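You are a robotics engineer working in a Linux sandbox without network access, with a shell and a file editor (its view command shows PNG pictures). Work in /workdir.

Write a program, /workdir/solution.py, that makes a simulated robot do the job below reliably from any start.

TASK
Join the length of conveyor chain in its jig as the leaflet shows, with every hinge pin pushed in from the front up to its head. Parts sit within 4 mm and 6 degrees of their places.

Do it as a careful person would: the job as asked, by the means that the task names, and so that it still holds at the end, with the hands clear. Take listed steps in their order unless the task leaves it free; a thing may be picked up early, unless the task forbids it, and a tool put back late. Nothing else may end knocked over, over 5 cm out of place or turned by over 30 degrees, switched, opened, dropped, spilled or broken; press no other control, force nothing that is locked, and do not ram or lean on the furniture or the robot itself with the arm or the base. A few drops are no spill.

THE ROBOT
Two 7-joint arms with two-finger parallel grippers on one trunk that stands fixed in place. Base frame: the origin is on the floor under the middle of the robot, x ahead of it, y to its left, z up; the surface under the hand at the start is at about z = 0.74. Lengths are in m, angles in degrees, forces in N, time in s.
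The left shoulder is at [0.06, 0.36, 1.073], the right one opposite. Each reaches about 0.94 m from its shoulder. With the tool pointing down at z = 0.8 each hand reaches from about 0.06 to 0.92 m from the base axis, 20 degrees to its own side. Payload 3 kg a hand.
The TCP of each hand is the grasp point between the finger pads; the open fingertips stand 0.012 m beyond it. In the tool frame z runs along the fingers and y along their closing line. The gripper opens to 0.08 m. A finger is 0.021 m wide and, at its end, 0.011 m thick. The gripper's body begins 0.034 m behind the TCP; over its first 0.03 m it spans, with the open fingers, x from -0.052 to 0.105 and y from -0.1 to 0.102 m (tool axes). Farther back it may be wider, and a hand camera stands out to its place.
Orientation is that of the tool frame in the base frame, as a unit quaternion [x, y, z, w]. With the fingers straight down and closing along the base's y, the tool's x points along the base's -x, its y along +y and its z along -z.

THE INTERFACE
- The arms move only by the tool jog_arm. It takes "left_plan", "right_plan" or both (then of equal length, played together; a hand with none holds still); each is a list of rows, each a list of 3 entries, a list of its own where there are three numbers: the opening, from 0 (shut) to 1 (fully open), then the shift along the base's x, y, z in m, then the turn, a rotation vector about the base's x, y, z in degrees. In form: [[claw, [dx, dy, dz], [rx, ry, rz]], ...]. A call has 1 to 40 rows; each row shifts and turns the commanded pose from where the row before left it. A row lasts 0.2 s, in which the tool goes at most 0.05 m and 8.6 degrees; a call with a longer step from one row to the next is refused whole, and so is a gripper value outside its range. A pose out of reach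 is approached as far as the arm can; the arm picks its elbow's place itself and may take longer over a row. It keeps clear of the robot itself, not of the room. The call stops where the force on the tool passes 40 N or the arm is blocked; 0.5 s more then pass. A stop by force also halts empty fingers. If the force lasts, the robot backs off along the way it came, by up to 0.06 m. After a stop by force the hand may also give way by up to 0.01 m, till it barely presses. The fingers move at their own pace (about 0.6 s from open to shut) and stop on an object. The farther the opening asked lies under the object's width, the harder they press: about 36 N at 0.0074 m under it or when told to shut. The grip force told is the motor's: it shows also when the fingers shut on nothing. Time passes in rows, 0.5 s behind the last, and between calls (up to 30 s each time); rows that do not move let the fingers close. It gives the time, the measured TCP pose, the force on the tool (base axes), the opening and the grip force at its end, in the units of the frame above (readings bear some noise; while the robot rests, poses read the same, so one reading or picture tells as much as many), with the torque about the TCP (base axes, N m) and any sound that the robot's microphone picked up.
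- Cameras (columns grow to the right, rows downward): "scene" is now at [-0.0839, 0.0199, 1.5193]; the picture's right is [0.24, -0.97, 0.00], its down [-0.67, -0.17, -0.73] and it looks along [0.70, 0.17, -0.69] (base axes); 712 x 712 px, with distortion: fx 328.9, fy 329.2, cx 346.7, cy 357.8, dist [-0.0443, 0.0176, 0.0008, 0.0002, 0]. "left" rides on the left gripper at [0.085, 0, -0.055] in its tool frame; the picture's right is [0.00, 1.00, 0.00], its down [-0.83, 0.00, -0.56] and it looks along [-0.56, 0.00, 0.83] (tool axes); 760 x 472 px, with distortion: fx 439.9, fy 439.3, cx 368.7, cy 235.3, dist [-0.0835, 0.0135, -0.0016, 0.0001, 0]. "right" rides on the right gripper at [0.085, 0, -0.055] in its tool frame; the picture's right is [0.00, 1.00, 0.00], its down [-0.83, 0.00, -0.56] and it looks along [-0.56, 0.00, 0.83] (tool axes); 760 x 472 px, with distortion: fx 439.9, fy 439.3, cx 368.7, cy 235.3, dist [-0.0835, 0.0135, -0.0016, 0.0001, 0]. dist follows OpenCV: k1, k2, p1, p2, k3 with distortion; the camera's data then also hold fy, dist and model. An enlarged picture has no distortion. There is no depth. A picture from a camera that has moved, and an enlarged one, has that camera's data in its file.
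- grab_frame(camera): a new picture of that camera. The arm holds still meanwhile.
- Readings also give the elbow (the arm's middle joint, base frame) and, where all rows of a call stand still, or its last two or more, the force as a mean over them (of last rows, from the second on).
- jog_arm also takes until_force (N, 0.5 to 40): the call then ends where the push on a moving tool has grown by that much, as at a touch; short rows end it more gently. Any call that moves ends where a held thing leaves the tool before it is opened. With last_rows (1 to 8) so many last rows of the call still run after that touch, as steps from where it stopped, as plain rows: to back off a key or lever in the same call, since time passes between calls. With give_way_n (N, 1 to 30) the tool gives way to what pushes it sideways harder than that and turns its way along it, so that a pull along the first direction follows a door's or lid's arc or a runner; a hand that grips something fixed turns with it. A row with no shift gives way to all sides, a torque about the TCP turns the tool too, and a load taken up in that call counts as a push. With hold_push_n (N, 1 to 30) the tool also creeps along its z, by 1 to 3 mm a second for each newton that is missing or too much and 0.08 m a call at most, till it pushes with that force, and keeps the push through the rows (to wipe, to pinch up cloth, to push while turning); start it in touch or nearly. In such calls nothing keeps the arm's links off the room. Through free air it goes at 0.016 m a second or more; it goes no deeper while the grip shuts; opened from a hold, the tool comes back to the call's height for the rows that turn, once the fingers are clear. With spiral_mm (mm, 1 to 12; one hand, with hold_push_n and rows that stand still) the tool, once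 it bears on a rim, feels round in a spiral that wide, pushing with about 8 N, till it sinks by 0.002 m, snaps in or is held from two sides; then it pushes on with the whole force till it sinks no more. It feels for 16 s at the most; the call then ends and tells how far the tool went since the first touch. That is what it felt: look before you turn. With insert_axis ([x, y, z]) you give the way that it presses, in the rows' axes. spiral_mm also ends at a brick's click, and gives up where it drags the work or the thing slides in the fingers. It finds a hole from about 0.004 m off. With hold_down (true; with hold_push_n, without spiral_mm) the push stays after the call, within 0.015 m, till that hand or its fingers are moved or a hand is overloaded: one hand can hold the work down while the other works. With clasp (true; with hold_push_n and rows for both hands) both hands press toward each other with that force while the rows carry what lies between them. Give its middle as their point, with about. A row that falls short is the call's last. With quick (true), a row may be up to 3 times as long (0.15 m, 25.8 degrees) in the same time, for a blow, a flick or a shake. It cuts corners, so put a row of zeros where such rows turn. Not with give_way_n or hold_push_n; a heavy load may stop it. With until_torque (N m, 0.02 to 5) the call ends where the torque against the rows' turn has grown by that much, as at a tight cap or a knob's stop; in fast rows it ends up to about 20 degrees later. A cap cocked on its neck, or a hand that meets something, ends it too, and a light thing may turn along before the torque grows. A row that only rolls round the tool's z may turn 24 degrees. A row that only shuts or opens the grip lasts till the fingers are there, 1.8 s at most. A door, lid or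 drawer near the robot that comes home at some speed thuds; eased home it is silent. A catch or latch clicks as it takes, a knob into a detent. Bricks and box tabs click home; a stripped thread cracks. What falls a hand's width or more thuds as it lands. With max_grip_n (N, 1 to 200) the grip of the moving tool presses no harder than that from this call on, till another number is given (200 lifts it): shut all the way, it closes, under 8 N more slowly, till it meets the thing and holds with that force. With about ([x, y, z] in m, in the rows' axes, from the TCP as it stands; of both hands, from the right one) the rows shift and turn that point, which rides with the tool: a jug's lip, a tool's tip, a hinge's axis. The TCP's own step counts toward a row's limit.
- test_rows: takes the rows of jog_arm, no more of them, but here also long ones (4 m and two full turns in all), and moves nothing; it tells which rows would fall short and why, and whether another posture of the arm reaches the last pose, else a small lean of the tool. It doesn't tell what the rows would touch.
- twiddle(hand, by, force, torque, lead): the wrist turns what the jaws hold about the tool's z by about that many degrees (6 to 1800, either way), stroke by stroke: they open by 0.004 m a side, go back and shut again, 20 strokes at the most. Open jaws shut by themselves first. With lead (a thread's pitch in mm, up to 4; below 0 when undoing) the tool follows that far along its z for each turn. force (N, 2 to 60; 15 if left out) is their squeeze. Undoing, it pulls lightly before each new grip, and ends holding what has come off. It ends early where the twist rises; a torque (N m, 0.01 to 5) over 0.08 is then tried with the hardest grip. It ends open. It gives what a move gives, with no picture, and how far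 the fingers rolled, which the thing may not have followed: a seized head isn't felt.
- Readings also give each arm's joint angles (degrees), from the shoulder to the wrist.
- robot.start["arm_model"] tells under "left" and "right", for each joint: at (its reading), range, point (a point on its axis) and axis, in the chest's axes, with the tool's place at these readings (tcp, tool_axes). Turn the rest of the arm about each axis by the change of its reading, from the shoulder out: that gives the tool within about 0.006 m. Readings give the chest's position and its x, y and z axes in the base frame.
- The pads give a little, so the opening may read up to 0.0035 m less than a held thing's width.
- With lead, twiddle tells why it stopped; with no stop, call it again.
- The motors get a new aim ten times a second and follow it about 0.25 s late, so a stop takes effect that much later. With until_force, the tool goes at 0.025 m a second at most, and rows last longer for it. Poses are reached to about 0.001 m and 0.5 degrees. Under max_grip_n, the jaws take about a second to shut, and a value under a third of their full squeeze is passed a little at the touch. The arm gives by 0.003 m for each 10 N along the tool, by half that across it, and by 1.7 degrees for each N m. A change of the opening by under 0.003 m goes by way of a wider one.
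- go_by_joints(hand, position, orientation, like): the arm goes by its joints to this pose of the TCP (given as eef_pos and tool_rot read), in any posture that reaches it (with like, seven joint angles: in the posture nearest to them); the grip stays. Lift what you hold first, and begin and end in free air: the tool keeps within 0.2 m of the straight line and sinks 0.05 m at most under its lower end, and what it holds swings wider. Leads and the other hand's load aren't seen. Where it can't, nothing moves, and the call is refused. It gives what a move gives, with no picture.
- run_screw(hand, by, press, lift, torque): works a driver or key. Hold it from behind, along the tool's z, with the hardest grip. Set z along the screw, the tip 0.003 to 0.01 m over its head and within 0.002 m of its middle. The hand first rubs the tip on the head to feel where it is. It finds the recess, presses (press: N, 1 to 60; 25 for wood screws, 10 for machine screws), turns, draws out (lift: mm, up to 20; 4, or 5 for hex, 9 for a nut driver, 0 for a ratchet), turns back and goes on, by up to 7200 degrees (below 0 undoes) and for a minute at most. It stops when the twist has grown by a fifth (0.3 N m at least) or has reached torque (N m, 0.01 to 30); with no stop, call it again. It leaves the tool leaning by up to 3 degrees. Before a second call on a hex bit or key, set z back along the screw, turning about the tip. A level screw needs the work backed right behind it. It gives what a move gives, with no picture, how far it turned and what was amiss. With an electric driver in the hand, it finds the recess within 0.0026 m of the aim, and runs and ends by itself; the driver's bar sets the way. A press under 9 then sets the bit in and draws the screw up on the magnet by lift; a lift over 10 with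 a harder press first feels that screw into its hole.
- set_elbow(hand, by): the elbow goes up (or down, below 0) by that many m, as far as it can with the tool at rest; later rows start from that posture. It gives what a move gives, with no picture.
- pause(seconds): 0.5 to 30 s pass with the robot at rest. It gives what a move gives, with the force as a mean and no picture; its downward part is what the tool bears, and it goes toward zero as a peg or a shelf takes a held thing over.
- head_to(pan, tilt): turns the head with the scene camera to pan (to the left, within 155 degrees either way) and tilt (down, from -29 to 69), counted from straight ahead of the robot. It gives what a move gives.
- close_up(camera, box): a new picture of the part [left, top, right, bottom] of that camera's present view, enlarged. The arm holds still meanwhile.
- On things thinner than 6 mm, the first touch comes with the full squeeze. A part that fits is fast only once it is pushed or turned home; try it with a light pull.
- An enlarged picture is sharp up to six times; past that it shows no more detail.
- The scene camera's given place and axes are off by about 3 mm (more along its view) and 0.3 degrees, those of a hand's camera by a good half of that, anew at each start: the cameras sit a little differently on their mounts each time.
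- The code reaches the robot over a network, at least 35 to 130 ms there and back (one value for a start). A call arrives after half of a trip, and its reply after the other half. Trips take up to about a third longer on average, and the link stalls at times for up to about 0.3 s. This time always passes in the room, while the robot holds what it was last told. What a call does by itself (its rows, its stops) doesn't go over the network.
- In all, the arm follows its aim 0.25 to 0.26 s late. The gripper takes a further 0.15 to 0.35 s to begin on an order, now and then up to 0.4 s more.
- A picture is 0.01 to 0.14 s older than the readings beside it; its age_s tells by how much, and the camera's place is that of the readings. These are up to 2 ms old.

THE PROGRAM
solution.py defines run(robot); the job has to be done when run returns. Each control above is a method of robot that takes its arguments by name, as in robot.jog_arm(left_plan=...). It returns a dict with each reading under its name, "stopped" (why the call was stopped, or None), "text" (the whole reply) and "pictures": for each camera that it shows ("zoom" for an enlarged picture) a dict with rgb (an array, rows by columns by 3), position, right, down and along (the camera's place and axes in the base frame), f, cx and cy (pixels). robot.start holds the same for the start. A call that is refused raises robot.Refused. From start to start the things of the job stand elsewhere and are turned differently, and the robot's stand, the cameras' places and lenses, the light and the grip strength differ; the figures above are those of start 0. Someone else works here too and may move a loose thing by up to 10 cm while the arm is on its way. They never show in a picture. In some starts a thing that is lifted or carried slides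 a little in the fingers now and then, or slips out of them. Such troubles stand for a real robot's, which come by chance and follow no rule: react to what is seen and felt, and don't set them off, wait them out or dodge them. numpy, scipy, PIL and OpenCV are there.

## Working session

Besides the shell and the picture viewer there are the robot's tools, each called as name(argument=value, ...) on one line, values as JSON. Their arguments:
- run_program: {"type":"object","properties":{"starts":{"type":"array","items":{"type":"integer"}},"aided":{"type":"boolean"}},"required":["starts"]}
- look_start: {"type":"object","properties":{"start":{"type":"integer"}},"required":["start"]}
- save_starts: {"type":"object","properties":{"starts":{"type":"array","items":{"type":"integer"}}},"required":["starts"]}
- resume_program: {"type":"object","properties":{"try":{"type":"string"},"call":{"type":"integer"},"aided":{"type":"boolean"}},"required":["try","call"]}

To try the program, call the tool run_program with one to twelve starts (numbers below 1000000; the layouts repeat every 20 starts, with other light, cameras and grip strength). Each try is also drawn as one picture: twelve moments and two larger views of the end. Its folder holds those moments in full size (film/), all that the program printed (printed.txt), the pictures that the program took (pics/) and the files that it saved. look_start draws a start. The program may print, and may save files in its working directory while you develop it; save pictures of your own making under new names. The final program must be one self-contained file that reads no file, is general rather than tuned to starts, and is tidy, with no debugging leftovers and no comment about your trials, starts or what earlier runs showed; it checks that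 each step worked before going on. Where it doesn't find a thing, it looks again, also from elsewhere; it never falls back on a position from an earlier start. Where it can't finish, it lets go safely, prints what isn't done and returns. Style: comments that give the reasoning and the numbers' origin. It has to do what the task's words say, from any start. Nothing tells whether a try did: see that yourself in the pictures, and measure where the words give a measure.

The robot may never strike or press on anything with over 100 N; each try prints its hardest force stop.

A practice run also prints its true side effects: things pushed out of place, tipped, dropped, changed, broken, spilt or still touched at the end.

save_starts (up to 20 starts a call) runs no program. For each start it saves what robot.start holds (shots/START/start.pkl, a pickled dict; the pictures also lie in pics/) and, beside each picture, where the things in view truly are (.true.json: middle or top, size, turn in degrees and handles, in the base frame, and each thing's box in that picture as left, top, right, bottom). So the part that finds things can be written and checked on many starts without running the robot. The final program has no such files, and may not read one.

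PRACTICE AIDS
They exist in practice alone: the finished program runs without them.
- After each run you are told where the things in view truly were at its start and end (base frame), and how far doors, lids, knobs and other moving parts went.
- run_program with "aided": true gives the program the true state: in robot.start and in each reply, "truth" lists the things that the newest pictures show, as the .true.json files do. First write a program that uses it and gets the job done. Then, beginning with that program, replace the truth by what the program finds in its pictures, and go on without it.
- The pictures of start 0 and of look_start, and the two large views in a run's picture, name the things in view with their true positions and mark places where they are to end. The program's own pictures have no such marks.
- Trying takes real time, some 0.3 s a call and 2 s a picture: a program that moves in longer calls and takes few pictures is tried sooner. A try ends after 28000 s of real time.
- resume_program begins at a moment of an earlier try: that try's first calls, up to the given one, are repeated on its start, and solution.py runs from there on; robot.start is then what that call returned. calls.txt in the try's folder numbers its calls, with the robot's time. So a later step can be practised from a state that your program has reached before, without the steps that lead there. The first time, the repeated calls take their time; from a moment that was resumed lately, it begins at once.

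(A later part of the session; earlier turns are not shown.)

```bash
        self.travel(arm, shift(z=max(arm.aim[2, 3] - tool[2, 3], 50)) @ tool)
        if arm.creep(shift(z=15) @ tool, 4, 5) or arm.settle(tool, 1.0, 3):
            raise Trouble('the hand met something on the way down')
        # The pads give, so the opening reads up to 3.5 mm less than the width.
        if not grip.width - 3.6 < arm.grip(0) < grip.width + 1:
            arm.grip(grip.opening)
            raise Trouble('the fingers did not close on the part as they should')
        self.loose.remove(thing)
        held = inv(arm.pose) @ thing.pose
        held[1, 3] = inv(grip.tool)[1, 3]       # closing has centred it
        self.carried = arm, thing, held, grip

    def see_held(self, view):
        """Measures how the carried thing sits in the fingers. It can slide and tip between the pads only."""
        arm, thing, held, grip = self.carried
        if arm.width < grip.width - 3.6:
            raise Trouble('the part has slipped out of the fingers')
        across = np.abs(held[1, :3])            # the closing line, in the thing's axes
        spread = np.r_[3 - 2 * across, 0.7 + 5 * across]
        if thing.part is PIN:
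            spread[4] = 0.01
        T, match = fit([view], thing.part, arm.pose @ held, spread)
        if match < 0.75:
            pivot = arm.pose @ shift(z=PINCH)
            slips = itertools.product((-6, 0, 6), (-5, 0, 5), (-24, -12, 0, 12, 24))
            guesses = [pivot @ shift(x, 0, z) @ turn(y=tip) @ inv(pivot) @ arm.pose @ held for x, z, tip in slips]
            T, match = fit([view], thing.part, best_fit([view], thing.part, [T] + guesses, spread, (4, 2, 1))[0], spread)
        if match < 0.5:
            raise Trouble('the carried part is not to be made out')
        self.carried = arm, thing, inv(arm.pose) @ T, grip
        return T

    def put_down(self, T):
        """Sets the carried thing down at T, by touch."""
        arm, thing, held, grip = self.carried
        self.travel(arm, shift(z=25) @ T @ inv(held))
        self.see_held(arm.look())
        tool = T @ inv(self.carried[2])
        if not arm.settle(shift(z=5) @ tool, 0.8, 3):
            arm.feel((0, 0, -10), 2, 0.7)
        self.let_go()
        self.loose.append(Thing(thing.part, T))
        arm.move(shift(z=50) @ arm.aim)

    def let_go(self):
        arm, _, _, grip = self.carried
        arm.grip(grip.opening)
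        self.carried = None

    def free_spot(self, arm, thing, grip, slot):
        """A place on the table for the link that is in nobody's way and from where it can go into its slot."""
        points = np.array(self.seen + [p[:2] for p in apply(self.jig, corners((-40, 380), (-90, 40)))])
        table = ConvexHull(points).equations
        spots = [self.jig @ shift(x, y, -BED_HEIGHT) for x in range(-300, 600, 25) for y in range(-250, 200, 25)]
        spots = [shift(*T[:2, 3], self.table) @ pose(axes=T[:3, :3]) for T in spots if (table @ [*T[:2, 3], 1]).max() < 5]
        others = self.obstacles(arm, thing) + [(self.jig, [box((0, JIG_LENGTH), (-170, 0), (-BED_HEIGHT, 0))])] * (thing.part is FLIGHT)
        for spot in sorted(spots, key=lambda T: apart(T, thing.pose) + apart(T, self.jig @ LINK_PLACES[slot]) / 2):
            if apart(spot, thing.pose) < 30 or gap([(spot, thing.part.solids)], others) < 25:
                continue
            for angle in range(0, 360, 45):
                T = spot @ turn(z=angle)
                if self.can_hold(arm, thing, grip, T) and any(
                        self.can_hold(a, thing, g, T) and a.spare_reach(T @ g.tool) > 20 and self.can_lay(a, g, slot)
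                        for a in self.arms for g in link_grips(thing.part) if not g.cost):
                    return T
        return None

    # ---- links ----

    def can_lay(self, arm, grip, slot):
        return all(arm.spare_reach(self.jig @ LINK_PLACES[slot] @ shift(x) @ grip.tool) > 12 for x in (0, 20))

    def plan_link(self, things, slot, aside=False):
        """The handiest of these links, with arm, grip and the spot to put it first (None: straight into the jig)."""
        whole = [(self.jig @ T, part.solids) for T, part in zip(LINK_PLACES, CHAIN) if part is FLIGHT]
        options = []
        for thing, arm in itertools.product(things, self.arms):
            for grip in link_grips(thing.part):
                if arm.spare_reach(thing.pose @ grip.tool) < 6:
                    continue
                direct = not aside and not grip.cost and self.can_lay(arm, grip, slot)
                cost = (0 if direct else max(grip.cost, 9)) + 1.5 * arm.parked + 2 * (arm.jig is None)
                # Links near the jig go first, before the flights standing in it hem them in.
                cost += min(gap([thing.body], whole), 200) / 50 - min(arm.spare_reach(thing.pose @ grip.tool), 50) / 50
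                options.append((cost, thing, arm, grip, direct))
        for _, thing, arm, grip, direct in sorted(options, key=lambda option: option[0]):
            if self.can_hold(arm, thing, grip):
                spot = None if direct else self.free_spot(arm, thing, grip, slot)
                if direct or spot is not None:
                    return thing, arm, grip, spot
        raise Trouble('no link can be taken')

    def take_link(self, things, slot, aside=False):
        """Takes one of the links for that slot. False if it had to be (or was to be) put aside instead."""
        thing, arm, grip, spot = self.plan_link(things, slot, aside)
        for _ in range(3):
            if arm.jig is None:
                self.calibrate(arm)
            looker, thing = arm, self.inspect(arm, thing, grip)
            thing, arm, grip, spot = self.plan_link([thing], slot, aside)
            if arm is looker and norm(offset(arm.aim, thing.pose @ grip.tool)[3:]) < 20:
                break
        self.pick(arm, thing, grip)
        if spot is not None:
            self.put_down(spot)
        return spot is None

    def fetch(self, part):
        if not any(t.part is part for t in self.loose):
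            self.survey()
        if not any(t.part is part for t in self.loose):
            self.search(part)
        things = [t for t in self.loose if t.part is part]
        if not things:
            raise Trouble('the part is nowhere to be seen')
        return things

    def clear_way(self, tools, opening):
        """Puts loose links aside that the hand would meet at these poses."""
        for _ in range(3):
            blocking = [t for t in self.loose if t.part is FLIGHT and min(self.room(T, opening, [t.body]) for T in tools) < 8]
            if blocking:
                self.take_link(blocking[:1], 5, aside=True)

    def add_link(self, slot):
        part = CHAIN[slot]
        for _ in range(4):
            if self.take_link(self.fetch(part), slot):
                break
        else:
            raise Trouble('the link could not be brought within reach')
        arm = self.carried[0]
        for attempt in range(3):
            if self.lay_link(slot):
                break
        else:
            raise Trouble('the link does not go into its place')
        self.let_go()
        arm.move(shift(z=60) @ arm.aim)
        self.check_link(arm, slot)

    def lay_link(self, slot):
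        """The fork has only 0.5 mm of play on the tongue, less than the arm can aim. So the link is set
        against the rail, as its neighbour is, and slid home along it."""
        arm, thing, held, grip = self.carried
        place = LINK_PLACES[slot]
        if slot:        # never farther from its neighbour than the pin can draw it
            place = shift(min(0, self.chain[-1][0, 3] + PITCH + 0.3 - place[0, 3])) @ place
        # The last link comes in with its tongue raised over the right stop, turned about the fork's hole.
        raised = FORK_HOLE @ turn(y=-8 if slot == len(CHAIN) - 1 else 0) @ inv(FORK_HOLE)
        self.travel(arm, arm.jig @ place @ shift(19, -2.5, 22) @ raised @ inv(held))
        view = arm.look()
        link = self.see_held(view)
        held = self.carried[2]
        jig, match = fit([view], JIG, arm.jig, (0.5, 1.5, 1, 0.05, 0.05, 0.3), others=[(link, thing.part.solids), *self.chain_bodies(arm.jig)])
        if match > 0.5:
            arm.jig = self.updated(arm.jig, jig, place)
        goal = arm.jig @ place
        along, back = goal[:3, 0], goal[:3, 1]
        # The fingers must stay above the rail, and the hand above the flights.
        if self.room(goal @ inv(held), round(arm.width), [(arm.jig, JIG.solids), *self.chain_bodies(arm.jig)[:-1]]) < -0.5:
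            raise Trouble('the link sits badly in the fingers')

        def where():
            return offset(goal, arm.pose @ held @ inv(raised))

        def slide():
            arm.feel(-along * where()[0] + back * 0.3, 7, 1.5)
            return where()[0] < 2

        if arm.settle(goal @ shift(19, -2.5, 1.8) @ raised @ inv(held), 1.2, 3) or not arm.feel(back * 5, 2, 0.5):
            return False
        arm.feel(back * 0.4, 7, 0.5)
        if not slide():
            # The neighbour is off the rail. Press on it from farther in front and wipe back till the fork drops on.
            arm.creep(shift(*along * 1.5 - back * 2) @ arm.aim, 7, 1)
            arm.feel(-along * 4, 3, 0.5)
            arm.feel(-along * 1.2 + back * 2.3, 15, 0.25)
            if not slide():
                arm.move(shift(*along * (19 - where()[0]) - back * 2) @ arm.aim, step=5)
                return False
        if slot == len(CHAIN) - 1:
            level = arm.aim @ held @ inv(raised) @ inv(held)
            raised = np.eye(4)
            arm.creep(shift(*-back * 0.3) @ level, 8, 0.5)
        for _ in range(3):
            if abs(where()[0]) > 0.5:
                arm.feel(-along * where()[0] * 0.8, 5, 0.5)
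        arm.feel((0, 0, -4.5), 2, 0.5)
        return True

    @staticmethod
    def updated(old, new, place):
        """The jig's pose corrected at that place; one view doesn't show its tilt."""
        return shift(*(new @ place)[:3, 3]) @ turn(z=heading(new[:, 0])) @ inv(place)

    def check_link(self, arm, slot):
        part, place, chain = CHAIN[slot], LINK_PLACES[slot], self.chain_bodies(arm.jig)
        view = arm.look(apply(arm.jig @ place, corners((-70, 70), (-45, 50), (0, 20))))
        T, match = fit([view], part, arm.jig @ place, (3, 2, 1, 1, 1, 3), others=chain)
        error = offset(arm.jig @ place, T)
        if match < 0.5 or np.any(np.abs(error) > (3.2, 2, 1.5, 3, 3, 3)):
            raise Trouble(f'link {slot + 1} does not lie in its place')
        self.chain.append(place @ shift(error[0]))

    # ---- pins ----

    def hole(self, jig, joint):
        return jig @ self.chain[joint] @ FORK_HOLE

    def add_pin(self, joint):
        way = [self.hole(self.jig, joint) @ shift(y=y) @ PIN_GRIP.tool for y in (-62, -40, -20, 0)]
        self.clear_way(way, 20)
        for _ in range(3):
            # From the left, so that each pin has a free side.
            options = [(apply(inv(self.jig), t.middle)[0] + 1000 * (arm.side > 0), t, arm) for t in self.fetch(PIN) for arm in self.arms
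                       if min(arm.spare_reach(T) for T in way) > 8 and arm.spare_reach(t.pose @ PIN_GRIP.tool) > 6]
            if not options:
                raise Trouble('no pin is within reach')
            _, thing, arm = min(options, key=lambda option: option[0])
            if arm.jig is None:
                self.calibrate(arm)
            thing = self.inspect(arm, thing, PIN_GRIP)
            if self.can_hold(arm, thing, PIN_GRIP):
                break
        else:
            raise Trouble('no pin can be taken')
        self.pick(arm, thing, PIN_GRIP)
        for attempt in range(4):
            hole = self.thread_pin(joint)
            if hole is not None:
                break
        else:
            raise Trouble('the pin does not go into its hole')
        depth = offset(hole, arm.pose @ self.carried[2])[1]
        self.let_go()
        self.press_home(arm, joint, hole, depth)
        self.pins += 1

    def see_joint(self, arm, view, joint, others=()):
        """Measures the two links of a joint. Gives the pose of a pin that is home in it."""
        pair = Part('white', [])
        chain = self.chain_bodies(arm.jig)
        jig, match = fit([view], JIG, arm.jig, (1, 2.5, 1.5, 0.05, 0.05, 0.3), (4, 2.5, 1.2, 0.7), [*chain, *others])
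        if match > 0.5:
            arm.jig = self.updated(arm.jig, jig, LINK_PLACES[joint])
        chain, links = self.chain_bodies(arm.jig), []
        for i in (joint - 1, joint):
            T, match = fit([view], CHAIN[i], chain[i][0], (3, 1.5, 0.7, 0.2, 0.2, 1.5), others=[*chain[:i], *chain[i + 1:], *others])
            if match < 0.4:
                raise Trouble(f'link {i + 1} is not in its place')
            links.append(T)
        return pose((links[1] @ FORK_HOLE)[:3, 3], arm.jig[:3, :3]), links

    def thread_pin(self, joint):
        """Pushes the carried pin in as far as it goes in the fingers. Gives the hole, or None if it didn't enter."""
        arm, thing, held, grip = self.carried
        self.travel(arm, self.hole(arm.jig, joint) @ shift(0, 3, 52) @ inv(held))
        view = arm.look(apply(self.hole(arm.jig, joint), corners((-62, 62), (-15, 70), (0, 55))))
        pin = self.see_held(view)
        held = self.carried[2]
        hole, links = self.see_joint(arm, view, joint, [(pin, PIN.solids)])

        def tool(depth, up=0.0):
            return hole @ shift(0, depth, up) @ inv(held)

        bodies = [(arm.jig, JIG_BODY), *self.chain_bodies(arm.jig)]
        deepest = next((d for d in (2, -8, -16, -24) if gap([(tool(d), HAND)], bodies) > 0), None)
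        if deepest is None:
            raise Trouble('the pin sits badly in the fingers')
        start = -PIN_LENGTH - 3
        arm.move(tool(start - 3, 52), tool(start - 3, 25))
        if arm.settle(tool(start), 0.6, 5, hole[:3, [0, 2]].T):
            raise Trouble('the hand met something in front of the jig')
        arm.creep(tool(deepest), 6, 1.55)
        if offset(hole, arm.pose @ held)[1] > -28:
            return hole
        arm.move(tool(start - 3), step=5)
        return None

    def press_home(self, arm, joint, hole, depth):
        """Pushes on the head with the shut fingertips, then looks whether it touches the link."""
        for force in (7, 15, 25):
            behind = hole @ shift(y=min(depth, 0) - HEAD_LENGTH - 4) @ PIN_GRIP.tool
            if force == 7:
                arm.move(behind, step=8)
                arm.grip(0)
            else:
                arm.move(shift(z=50) @ behind, behind)
            arm.feel(hole[:3, 1] * (10 - min(depth, 0)), force, 1.0)
            arm.move(shift(*hole[:3, 1] * -6) @ arm.aim, hole @ shift(0, -15, 55) @ PIN_GRIP.tool, step=20)
            depth = self.see_head(arm, joint)
            if depth > -1.0:
                return
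        raise Trouble('the pin does not go home')

    def see_head(self, arm, joint):
        """How far the pin's head stands off the link (below 0)."""
        view = arm.look(apply(self.hole(arm.jig, joint), corners((-55, 55), (-45, 60), (0, 10))))
        hole, _ = self.see_joint(arm, view, joint)
        guesses = [hole @ shift(y=y) for y in (0, -6, -12, -18, -24, -30)]
        T, match = best_fit([view], PIN, guesses, (1, 4, 0.3, 0.3, 0.01, 0.5), others=self.chain_bodies(arm.jig))
        if match < 0.4:
            raise Trouble('the pin is not in its hole')
        return offset(hole, T)[1]

    # ---- the whole ----

    def recover(self):
        """Leaves what a hand still holds in a safe place and takes stock again."""
        if self.carried:
            arm, thing, held, grip = self.carried
            if arm.width > grip.width - 3.6:
                spot = None if thing.part is PIN else self.free_spot(arm, thing, grip, len(self.chain))
                self.put_down(thing.pose if spot is None else spot)
            self.carried = None
        self.survey()

    def do(self):
        self.survey()
        for kind, number in STEPS:
            for attempt in range(6):
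                try:
                    if attempt:
                        self.recover()
                    self.add_link(number) if kind == 'link' else self.add_pin(number)
                    break
                except Trouble as trouble:
                    print(f'{kind} {number + (kind == "link")}: {trouble}')
            else:
                break
        for arm in self.arms:
            self.park(arm)


def run(robot):
    Job(robot).do()
E
sed -i 's/        return best, score/        return best/; s/    return best, score/    return best/' src/p2b_find.py
cat > dev/t_plan.py <<'E'
exec(open('/workdir/dev/core.py').read())
import time
lay=pickle.load(open('/workdir/dev/layouts.pkl','rb'))
class FakeRobot:
    def __init__(s,n): s.start=pickle.load(open(f'/workdir/shots/{n%20}/start.pkl','rb'))
for s in [int(a) for a in sys.argv[1:]] or range(20,40):
    t0=time.time()
    jig,lf,tr=lay[s]; J=Job(FakeRobot(s)); J.jig=upright(jig); J.jig[2,3]=770; J.leaflet=lf; J.leaflet[2,3]=740
    for t in tr:
        c=np.array(t['centre'])*1000
        if 'link' in t['name']: J.loose.append(Thing(PLAIN if 'plain' in t['name'] else FLIGHT, shift(c[0],c[1],740)@turn(z=t['yaw'])))
        elif 'pin' in t['name']: J.loose.append(Thing(PIN, shift(*c)@turn(z=t['yaw'])@shift(y=-23)))
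    J.seen=[t.middle[:2] for t in J.loose]
    pins=[apply(inv(J.jig),t.middle) for t in J.loose if t.part is PIN]
    (left, _, _), (right, _, _), y = np.min(pins, 0), np.max(pins, 0), np.median(pins, 0)[1]
    J.rack=[box((left - 20, max(right, left + 180) + 20), (y - 16, y + 36), (-BED_HEIGHT, -3))]
    for a in J.arms: a.parked=True
    def use(arm):
        for a in J.arms: a.parked=a is not arm
        arm.jig=J.jig
    out=[]
    try:
      for kind,n in STEPS:
        if kind=='link':
            for _ in range(3):
                thing,arm,grip,spot=J.plan_link([t for t in J.loose if t.part is CHAIN[n]],n); use(arm); J.loose.remove(thing)
                if spot is None: out.append(f'{arm.name[0].upper()}{arm.spare_reach(thing.pose@grip.tool):.0f}'); J.chain.append(LINK_PLACES[n]); break
                out.append(f'[{arm.name[0]} relay c{grip.cost} r{arm.spare_reach(thing.pose@grip.tool):.0f} {apply(inv(J.jig),thing.middle)[:2].round()}->{(inv(J.jig)@spot)[:2,3].round()}]'); J.loose.append(Thing(thing.part,spot))
        else:
            way=[J.hole(J.jig,n)@shift(y=y)@PIN_GRIP.tool for y in (-62,-40,-20,0)]
            b=[t for t in J.loose if t.part is FLIGHT and min(J.room(T,20,[t.body]) for T in way)<8]
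            if b: out.append('BLOCK')
            o=[(apply(inv(J.jig), t.middle)[0] + 1000 * (arm.side > 0), t, arm) for t in J.loose if t.part is PIN for arm in J.arms if min(arm.spare_reach(T) for T in way) > 8 and arm.spare_reach(t.pose @ PIN_GRIP.tool) > 6]
            if not o: out.append('NOPIN'+str([(round(min(a.spare_reach(T) for T in way)),round(max(a.spare_reach(t.pose@PIN_GRIP.tool) for t in J.loose if t.part is PIN))) for a in J.arms])); continue
            _,t,arm=min(o,key=lambda o:o[0]); use(arm)
            out.append('p'+arm.name[0]+('' if J.can_hold(arm,t,PIN_GRIP) else '!')); J.loose.remove(t)
    except Trouble as e: out.append(str(e)+str([(t.middle.round(),round(heading(t.pose[:,0]))) for t in J.loose if t.part is CHAIN[n]]))
    print(s-20,' '.join(out),round(time.time()-t0,1))
E
python3 dev/t_plan.py
```

```text
0 L245 L140 pl! L284 L261 pl! pr! [l relay c0 r161 [-83.  27.]->[-100.    0.]] L186 [l relay c0 r350 [-177. -188.]->[-150. -175.]] L346 pr! pr! [r relay c13.2 r66 [  11. -144.]->[  50. -150.]] R22 [l relay c12.0 r95 [137.  75.]->[   0. -125.]] L309 pr! pr 2.9
1 L222 L200 pr! R254 L306 pr! pr L89 L284 pr! pr L200 no link can be taken[(array([743.,  43., 748.]), 126)] 0.5
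2 L330 L121 pr! L403 L294 pr! pr L318 [l relay c12.0 r334 [-28. -92.]->[ -75. -125.]] L364 pr! pr [l relay c12.0 r107 [-126.  131.]->[-100.  100.]] L146 no link can be taken[(array([766.,  52., 748.]), -130)] 1.0
3 L141 L39 pr! R340 L259 pr! pr L72 [l relay c0 r368 [-242. -134.]->[-200. -125.]] L363 pr! pr [r relay c12.2 r146 [  61. -145.]->[ 100. -125.]] R190 [r relay c13.2 r15 [ 58. 173.]->[100. 150.]] L37 pr! pr 1.0
4 L268 L92 pr! R113 R113 pr! pr L148 [l relay c0 r300 [-162.  -64.]->[-125.  -50.]] L280 pr! pr L192 [l relay c12.2 r266 [ 156. -131.]->[ 200. -125.]] R287 pr! pr 1.1
5 L351 L143 pr! L234 [l relay c0 r301 [ 160. -165.]->[ 150. -125.]] R189 pr! pr [l relay c0 r368 [-153. -133.]->[-125. -100.]] L336 [l relay c13.2 r54 [151.  90.]->[200.  75.]] L82 pr! pr no link can be taken[(array([832., 342., 748.]), 72), (array([662., 164., 748.]), -84)] 1.0
6 L330 L200 pr! R63 L266 pr! pr! [l relay c0 r154 [-115.  120.]->[-75. 100.]] L164 L285 pr! pr! no link can be taken[(array([779., 189., 748.]), 164), (array([675.,  32., 748.]), 133)] 0.7
7 L34 L83 NOPIN[(198, -24), (-14, 80)] L262 L252 pr! pr! L251 [l relay c13.2 r8 [-89. 178.]->[-75. 125.]] L23 pr pr! L47 [l relay c0 r246 [ 135. -155.]->[ 150. -125.]] R93 pr pr! 0.6
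8 L466 L382 pr! R43 L278 pr! pr! L294 [l relay c0 r117 [-92. 230.]->[-75. 175.]] L169 pr! pr! L441 no link can be taken[(array([398.,   0., 748.]), -82)] 0.7
9 L300 L332 pr! L418 L150 pr! pr! L217 [l relay c0 r174 [ 38. 110.]->[  0. 100.]] L191 pr! pr! [r relay c13.2 r154 [  31. -120.]->[  75. -125.]] L380 no link can be taken[(array([643.,  59., 748.]), -92)] 1.2
10 R330 L183 pr! R155 L152 pr! pr! L310 [l relay c12.0 r155 [-96. 180.]->[-25. 125.]] L183 pr! pr! L238 no link can be taken[(array([ 629., -122.,  748.]), 41)] 0.9
11 L246 L73 pr! R237 L38 pr! pr! L255 L321 pr! pr! [r relay c12.0 r73 [  59. -168.]->[   0. -150.]] R20 [l relay c0 r214 [-197.  -28.]->[-175.  -50.]] L238 pr! pr 1.4
12 R365 R227 pr! R125 R14 pr! pr no link can be taken[(array([ 914., -307.,  748.]), 132), (array([ 701., -419.,  748.]), -163), (array([ 620., -498.,  748.]), 29)] 0.3
13 L275 [l relay c0 r247 [-121.   43.]->[-125.   75.]] L215 pr! L373 L419 pr! pr [l relay c0 r211 [-36.  69.]->[-25. 100.]] L180 no link can be taken[(array([846., 281., 762.]), -30)] 0.8
14 L380 L38 pr! R53 L88 pr! pr! L357 [l relay c0 r332 [-173.  -42.]->[-125.  -50.]] L340 pr! pr! [l relay c0 r448 [-172. -166.]->[-125. -150.]] L435 [l relay c12.0 r107 [ 29. 168.]->[ 50. 125.]] L144 pr! pr 0.7
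15 L45 L254 pr! L297 L89 pr! pr L37 [l relay c13.2 r54 [189. 147.]->[100. 125.]] L25 pr! pr L354 [l relay c12.0 r212 [ 213. -147.]->[ 300. -150.]] L156 pr! pr 1.7
16 L39 L81 pr! L274 L137 pr! pr L315 L307 pr! pr no link can be taken[(array([544., 189., 748.]), 103), (array([904., 333., 748.]), -146)] 0.5
17 L145 L221 pr! R273 R133 pr! pr! L204 L427 pr! pr! L415 no link can be taken[(array([613., -30., 748.]), -87)] 0.7
18 L361 L191 pr! R339 R160 pr! pr! R11 [l relay c0 r59 [ -9. 212.]->[-25. 175.]] L98 pr! pr! L296 no link can be taken[(array([475.,  51., 748.]), 19)] 0.8
19 L247 L117 pr! R62 L17 pr! pr! R282 L327 pr! pr! [l relay c0 r220 [-243.  -46.]->[-200.  -50.]] L229 [l relay c0 r87 [-249.   90.]->[-200.   75.]] L107 pr! pr 0.4
```

```bash
cd /workdir && ls -la . src dev && cat src/p1_geometry.py
```

```text
.:
total 64
drwxr-xr-x  8 agent agent  4096 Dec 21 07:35 .
drwxr-xr-x 22 root  root   4096 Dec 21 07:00 ..
drwxr-xr-x  2 agent agent  4096 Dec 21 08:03 dev
drwxr-xr-x  2 agent agent  4096 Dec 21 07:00 pics
drwxr-xr-x 27 agent agent  4096 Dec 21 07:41 runs
drwxr-xr-x 22 agent agent  4096 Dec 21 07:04 shots
-rw-r--r--  1 agent agent 30080 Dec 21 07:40 solution.py
drwxr-xr-x  2 agent agent  4096 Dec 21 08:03 src
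drwxr-xr-x  3 agent agent  4096 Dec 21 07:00 start0

dev:
total 12636
drwxr-xr-x 2 agent agent    4096 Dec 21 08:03 .
drwxr-xr-x 8 agent agent    4096 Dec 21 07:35 ..
-rw-r--r-- 1 agent agent  322372 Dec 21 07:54 a.png
-rw-r--r-- 1 agent agent 1750447 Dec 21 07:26 b.png
-rw-r--r-- 1 agent agent     568 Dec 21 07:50 core.py
-rw-r--r-- 1 agent agent    1031 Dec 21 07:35 dbg.py
-rw-r--r-- 1 agent agent    2017 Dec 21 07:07 exp1.py
-rw-r--r-- 1 agent agent    1363 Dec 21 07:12 exp2.py
-rw-r--r-- 1 agent agent    1044 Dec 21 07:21 exp3.py
-rw-r--r-- 1 agent agent    4232 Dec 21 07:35 exp4.py
-rw-r--r-- 1 agent agent    7701 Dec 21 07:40 exp5.py
-rw-r--r-- 1 agent agent   50111 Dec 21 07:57 layouts.pkl
-rw-r--r-- 1 agent agent    2103 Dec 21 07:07 lib0.py
-rw-r--r-- 1 agent agent    1100 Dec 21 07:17 m2.py
-rw-r--r-- 1 agent agent    4596 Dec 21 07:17 measure.py
-rw-r--r-- 1 agent agent     542 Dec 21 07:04 mont.py
-rw-r--r-- 1 agent agent 3115026 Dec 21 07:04 mont_left.png
-rw-r--r-- 1 agent agent 3075555 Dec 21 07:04 mont_right.png
-rw-r--r-- 1 agent agent 4518213 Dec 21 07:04 mont_scene.png
-rw-r--r-- 1 agent agent     911 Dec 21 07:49 ov.py
-rw-r--r-- 1 agent agent     851 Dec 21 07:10 sheet.py
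-rw-r--r-- 1 agent agent    1945 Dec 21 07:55 t_find.py
-rw-r--r-- 1 agent agent    2746 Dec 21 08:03 t_plan.py
-rw-r--r-- 1 agent agent    4177 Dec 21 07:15 vis0.py
-rw-r--r-- 1 agent agent     480 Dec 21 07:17 x.npy

src:
total 80
drwxr-xr-x 2 agent agent  4096 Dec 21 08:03 .
drwxr-xr-x 8 agent agent  4096 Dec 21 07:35 ..
-rw-r--r-- 1 agent agent  8993 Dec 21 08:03 p1_geometry.py
-rw-r--r-- 1 agent agent  8691 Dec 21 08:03 p2_vision.py
-rw-r--r-- 1 agent agent  7685 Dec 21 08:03 p2b_find.py
-rw-r--r-- 1 agent agent  7494 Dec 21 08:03 p3_robot.py
-rw-r--r-- 1 agent agent 28977 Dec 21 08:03 p4_job.py
import functools
import itertools

import cv2
import numpy as np
from scipy.spatial import ConvexHull
from scipy.spatial.transform import Rotation

inv, norm = np.linalg.inv, np.linalg.norm


# ------------------------------------------------------------------------------------------------
# Poses: 4 x 4 matrices, in mm and degrees
# ------------------------------------------------------------------------------------------------

def pose(place=(0, 0, 0), axes=np.eye(3)):
    T = np.eye(4)
    T[:3, :3], T[:3, 3] = axes, place
    return T


def shift(x=0.0, y=0.0, z=0.0):
    return pose((x, y, z))


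def turn(x=0.0, y=0.0, z=0.0):
    return pose(axes=Rotation.from_rotvec([x, y, z], degrees=True).as_matrix())


def nudge(six):
    return shift(*six[:3]) @ turn(*six[3:])


def rotvec(T):
    return Rotation.from_matrix(T[:3, :3]).as_rotvec(degrees=True)


def offset(A, B):
    """B as seen from A: shift and rotation vector."""
    T = inv(A) @ B
    return np.r_[T[:3, 3], rotvec(T)]


def apply(T, points):
    return np.asarray(points, float) @ T[:3, :3].T + T[:3, 3]


def heading(vector):
    return np.degrees(np.arctan2(vector[1], vector[0]))


def wrap(angle):
    return (angle + 180) % 360 - 180


def unit(vectors):
    return vectors / np.maximum(norm(vectors, axis=-1, keepdims=True), 1e-12)


def apart(A, B):
    """Distance of two poses as seen from above."""
    return norm(A[:2, 3] - B[:2, 3])


def upright(T):
    """The pose with its tilt taken out."""
    return shift(*T[:3, 3]) @ turn(z=heading(T[:, 0]))


DOWN = turn(y=180)      # fingers straight down, closing along y, the camera's side toward -x


# ------------------------------------------------------------------------------------------------
# Shapes
# ------------------------------------------------------------------------------------------------

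class Solid:
    """A convex body. Parts are lists of these, both to match pictures and to keep clear."""

    def __init__(self, points, bevel=0.0):
        self.points, self.bevel = np.asarray(points, float), bevel
        hull = ConvexHull(self.points)
        faces = hull.equations
        self.planes = np.unique(faces.round(6), axis=0)
        edges = []
        for i, (corners, neighbours) in enumerate(zip(hull.simplices, hull.neighbors)):
            for k, j in enumerate(neighbours):
                if j > i and faces[i, :3] @ faces[j, :3] < 0.9999:
                    edges.append([*self.points[np.delete(corners, k)], faces[i, :3], faces[j, :3]])
        self.edges = np.array(edges)
        self.skin = np.unique(np.concatenate([np.linspace(a, b, int(norm(b - a) // 8) + 2)
                                              for a, b in self.edges[:, :2]]).round(1), axis=0)

    def distance(self, points):
        """How far the points lie outside (never more than they do); below 0 inside."""
        return (points @ self.planes[:, :3].T + self.planes[:, 3]).max(-1)

    def hides(self, points, eye):
        """Whether the body lies between each point and the eye."""
        height = points @ self.planes[:, :3].T + self.planes[:, 3]
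        slope = (eye - points) @ self.planes[:, :3].T
        crossing = -height / np.where(np.abs(slope) < 1e-9, 1e-9, slope)
        enters = np.where(slope < 0, crossing, 0).max(1)
        leaves = np.where(slope >= 0, crossing, 1).min(1)
        return np.maximum(enters, 0) < np.minimum(leaves, 1)

    def outline(self, eye, step):
        """Samples of the edges that show from the eye: points, directions along and outward, and
        whether the edge is on the silhouette."""
        a, b, n1, n2 = self.edges.transpose(1, 0, 2)
        front1, front2 = ((eye - a) * n1).sum(1) > 0, ((eye - a) * n2).sum(1) > 0
        bend = (n1 * n2).sum(1)
        sharp, rim = bend < 0.8, front1 ^ front2
        shown = np.flatnonzero(rim | (sharp & front1))
        counts = np.maximum(1, norm(b - a, axis=1)[shown] // step).astype(int)
        e = np.repeat(shown, counts)
        share = np.concatenate([(np.arange(n) + 0.5) / n for n in counts])
        points, along = a[e] + (b - a)[e] * share[:, None], unit((b - a)[e])
        mitre = (n1 + n2)[e]
        across = unit(np.cross(along, eye - points))
        across *= np.sign((across * mitre).sum(1))[:, None]
        outward = np.where(rim[e, None], across, unit(mitre))
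        # A rounded edge shows a little inside the sharp corner.
        points += self.bevel * sharp[e, None] * (outward - mitre / (1 + bend[e, None]))
        return points, along, outward, rim[e]


def box(x, y, z, bevel=0.0):
    return Solid(list(itertools.product(x, y, z)), bevel)


def lug(side, y):
    """A hinge lug: round about its hole, flat where it joins the link's body."""
    arc = np.radians(np.linspace(-90, 90, 13))
    profile = [(PITCH / 2 + 7.4 * np.cos(a), AXIS_Z + 7.45 * np.sin(a)) for a in arc] + [(11.9, 0), (11.9, 14.9)]
    return Solid([(side * x, v, z) for x, z in profile for v in y], 0.4)


def turned(profile, bevel=0.0):
    """A round body about the y axis, from (y, radius) pairs."""
    arc = np.radians(np.arange(0, 360, 15))
    return Solid([(r * np.cos(a), y, r * np.sin(a)) for y, r in profile for a in arc], bevel)


class Part:
    """What a thing looks like: its solids and the colour that sets it off."""

    def __init__(self, colour, solids):
        self.colour, self.solids = colour, solids
        self.points = np.concatenate([s.points for s in solids])


# All sizes were measured in close-ups from several sides.
# Link: origin under its middle, +x toward the tongue, the fork at -x, the hinge holes along y.
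PITCH, AXIS_Z, LINK_WIDTH = 40.0, 7.5, 56.0
LINK_BODY = [box((-11.9, 11.9), (-27.9, 27.9), (0, 14.9), 0.4),
             lug(1, (-13.4, 13.4)), lug(-1, (13.9, 27.9)), lug(-1, (-27.9, -13.9))]
PLAIN = Part('white', LINK_BODY + [box((-9.05, 9.05), (-23.9, 23.9), (14.9, 16.75), 0.4)])
FLIGHT = Part('blue', LINK_BODY + [box((-2.85, 2.85), (-27.65, 27.65), (14.9, 44.0), 0.4)])

# Pin: origin under its head, +y toward the tip.
PIN_LENGTH, HEAD_LENGTH, HEAD_WIDTH = 55.0, 9.0, 11.0
PIN = Part('red', [turned([(-HEAD_LENGTH, 5.5), (0, 5.5)], 0.7), turned([(0, 3), (50.5, 3), (PIN_LENGTH, 1.5)])])

# Jig: origin on the bed in the corner of the back rail and the left stop, +x along the chain, +y back.
JIG_LENGTH, BED_HEIGHT, RAIL_HEIGHT = 337.7, 30.0, 6.0
JIG = Part('yellow', [box((-21.2, 356.9), (0, 12.2), (0, 5.3), 0.5),
                      box((-21.2, 0), (-56.3, -0.3), (0, 5.1), 0.5),
                      box((0, 14.8), (-40.3, -16.6), (0, 5.4), 0.5),
                      box((JIG_LENGTH, 356.9), (-56.3, -0.3), (0, 5.1), 0.5)])

JIG_BODY = [box((-22, 358), (-56.5, 12.5), (-BED_HEIGHT, 0)), box((-47, 383), (-58, 14), (-BED_HEIGHT, -21)), *JIG.solids]
LINK_PLACES = [shift(28 + PITCH * i, -28.3) for i in range(8)]
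FORK_HOLE = shift(-PITCH / 2, -LINK_WIDTH / 2, AXIS_Z)      # a pin that is home, seen from the link

# Leaflet: an A3 sheet on a stand. Origin under the middle of its front edge, +y back.
LEAFLET_LEAN, LEAFLET_ROWS = 26.8, (10, 94, 178, 262)
# It is found to about 10 mm, so the body to keep clear of is that much larger.
LEAFLET = [Solid([(x, y, z) for x in (-222, 222) for y, z in ((-12, 0), (134, 290), (205, 0))])]

# The hand, in the tool frame. Camera and body are from the robot's description, the body with 2 mm to
# spare below and 4 mm at the sides; then comes the wrist. The fingers are as the camera shows them.
CAMERA = pose((85, 0, -55), np.array([[0, 1, 0], [-0.828, 0, -0.561], [-0.561, 0, 0.828]]).T)
HAND = [box((-56, 109), (-105, 105), (-64, -32)), box((-70, 120), (-105, 105), (-130, -64)),
        box((-75, 75), (-75, 75), (-300, -130))]
FINGERTIP = 12.0


@functools.lru_cache(maxsize=None)
def fingers(opening, margin=0.0):
    sections = [(FINGERTIP + margin, 9.5, 12.5), (-6, 10.5, 15.5), (-22, 11, 26), (-34, 11, 27)]
    return [Solid([(x, side * (opening / 2 + y), z) for z, half, thick in sections
                   for x in (-half - margin, half + margin) for y in (-margin, thick + margin)]) for side in (1, -1)]


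def rubber_tips(opening):
    """The two edges of each black fingertip that the hand's camera sees clearly: the end and the outer side."""
    tips = [box((9.0, 9.3), (side * opening / 2, side * (opening / 2 + 8.1)), (-6.3, 10.0)) for side in (1, -1)]
    for tip in tips:
        x, y, z = tip.edges[:, :2].mean(1).T
        tip.edges = tip.edges[((z > 9.9) & (x > 9.2)) | ((np.abs(y) > opening / 2 + 8) & (x < 9.1))]
    return Part('black', tips)


def gap(bodies, others):
    """About the least distance between two lists of (pose, solids); below 0 if they overlap."""
    least = np.inf
    for (A, first), (B, second) in itertools.product(bodies, others):
        for T, skins, solids in ((inv(B) @ A, first, second), (inv(A) @ B, second, first)):
            points = apply(T, np.concatenate([s.skin for s in skins]))
            least = min(least, *(s.distance(points).min() for s in solids))
    return least
```

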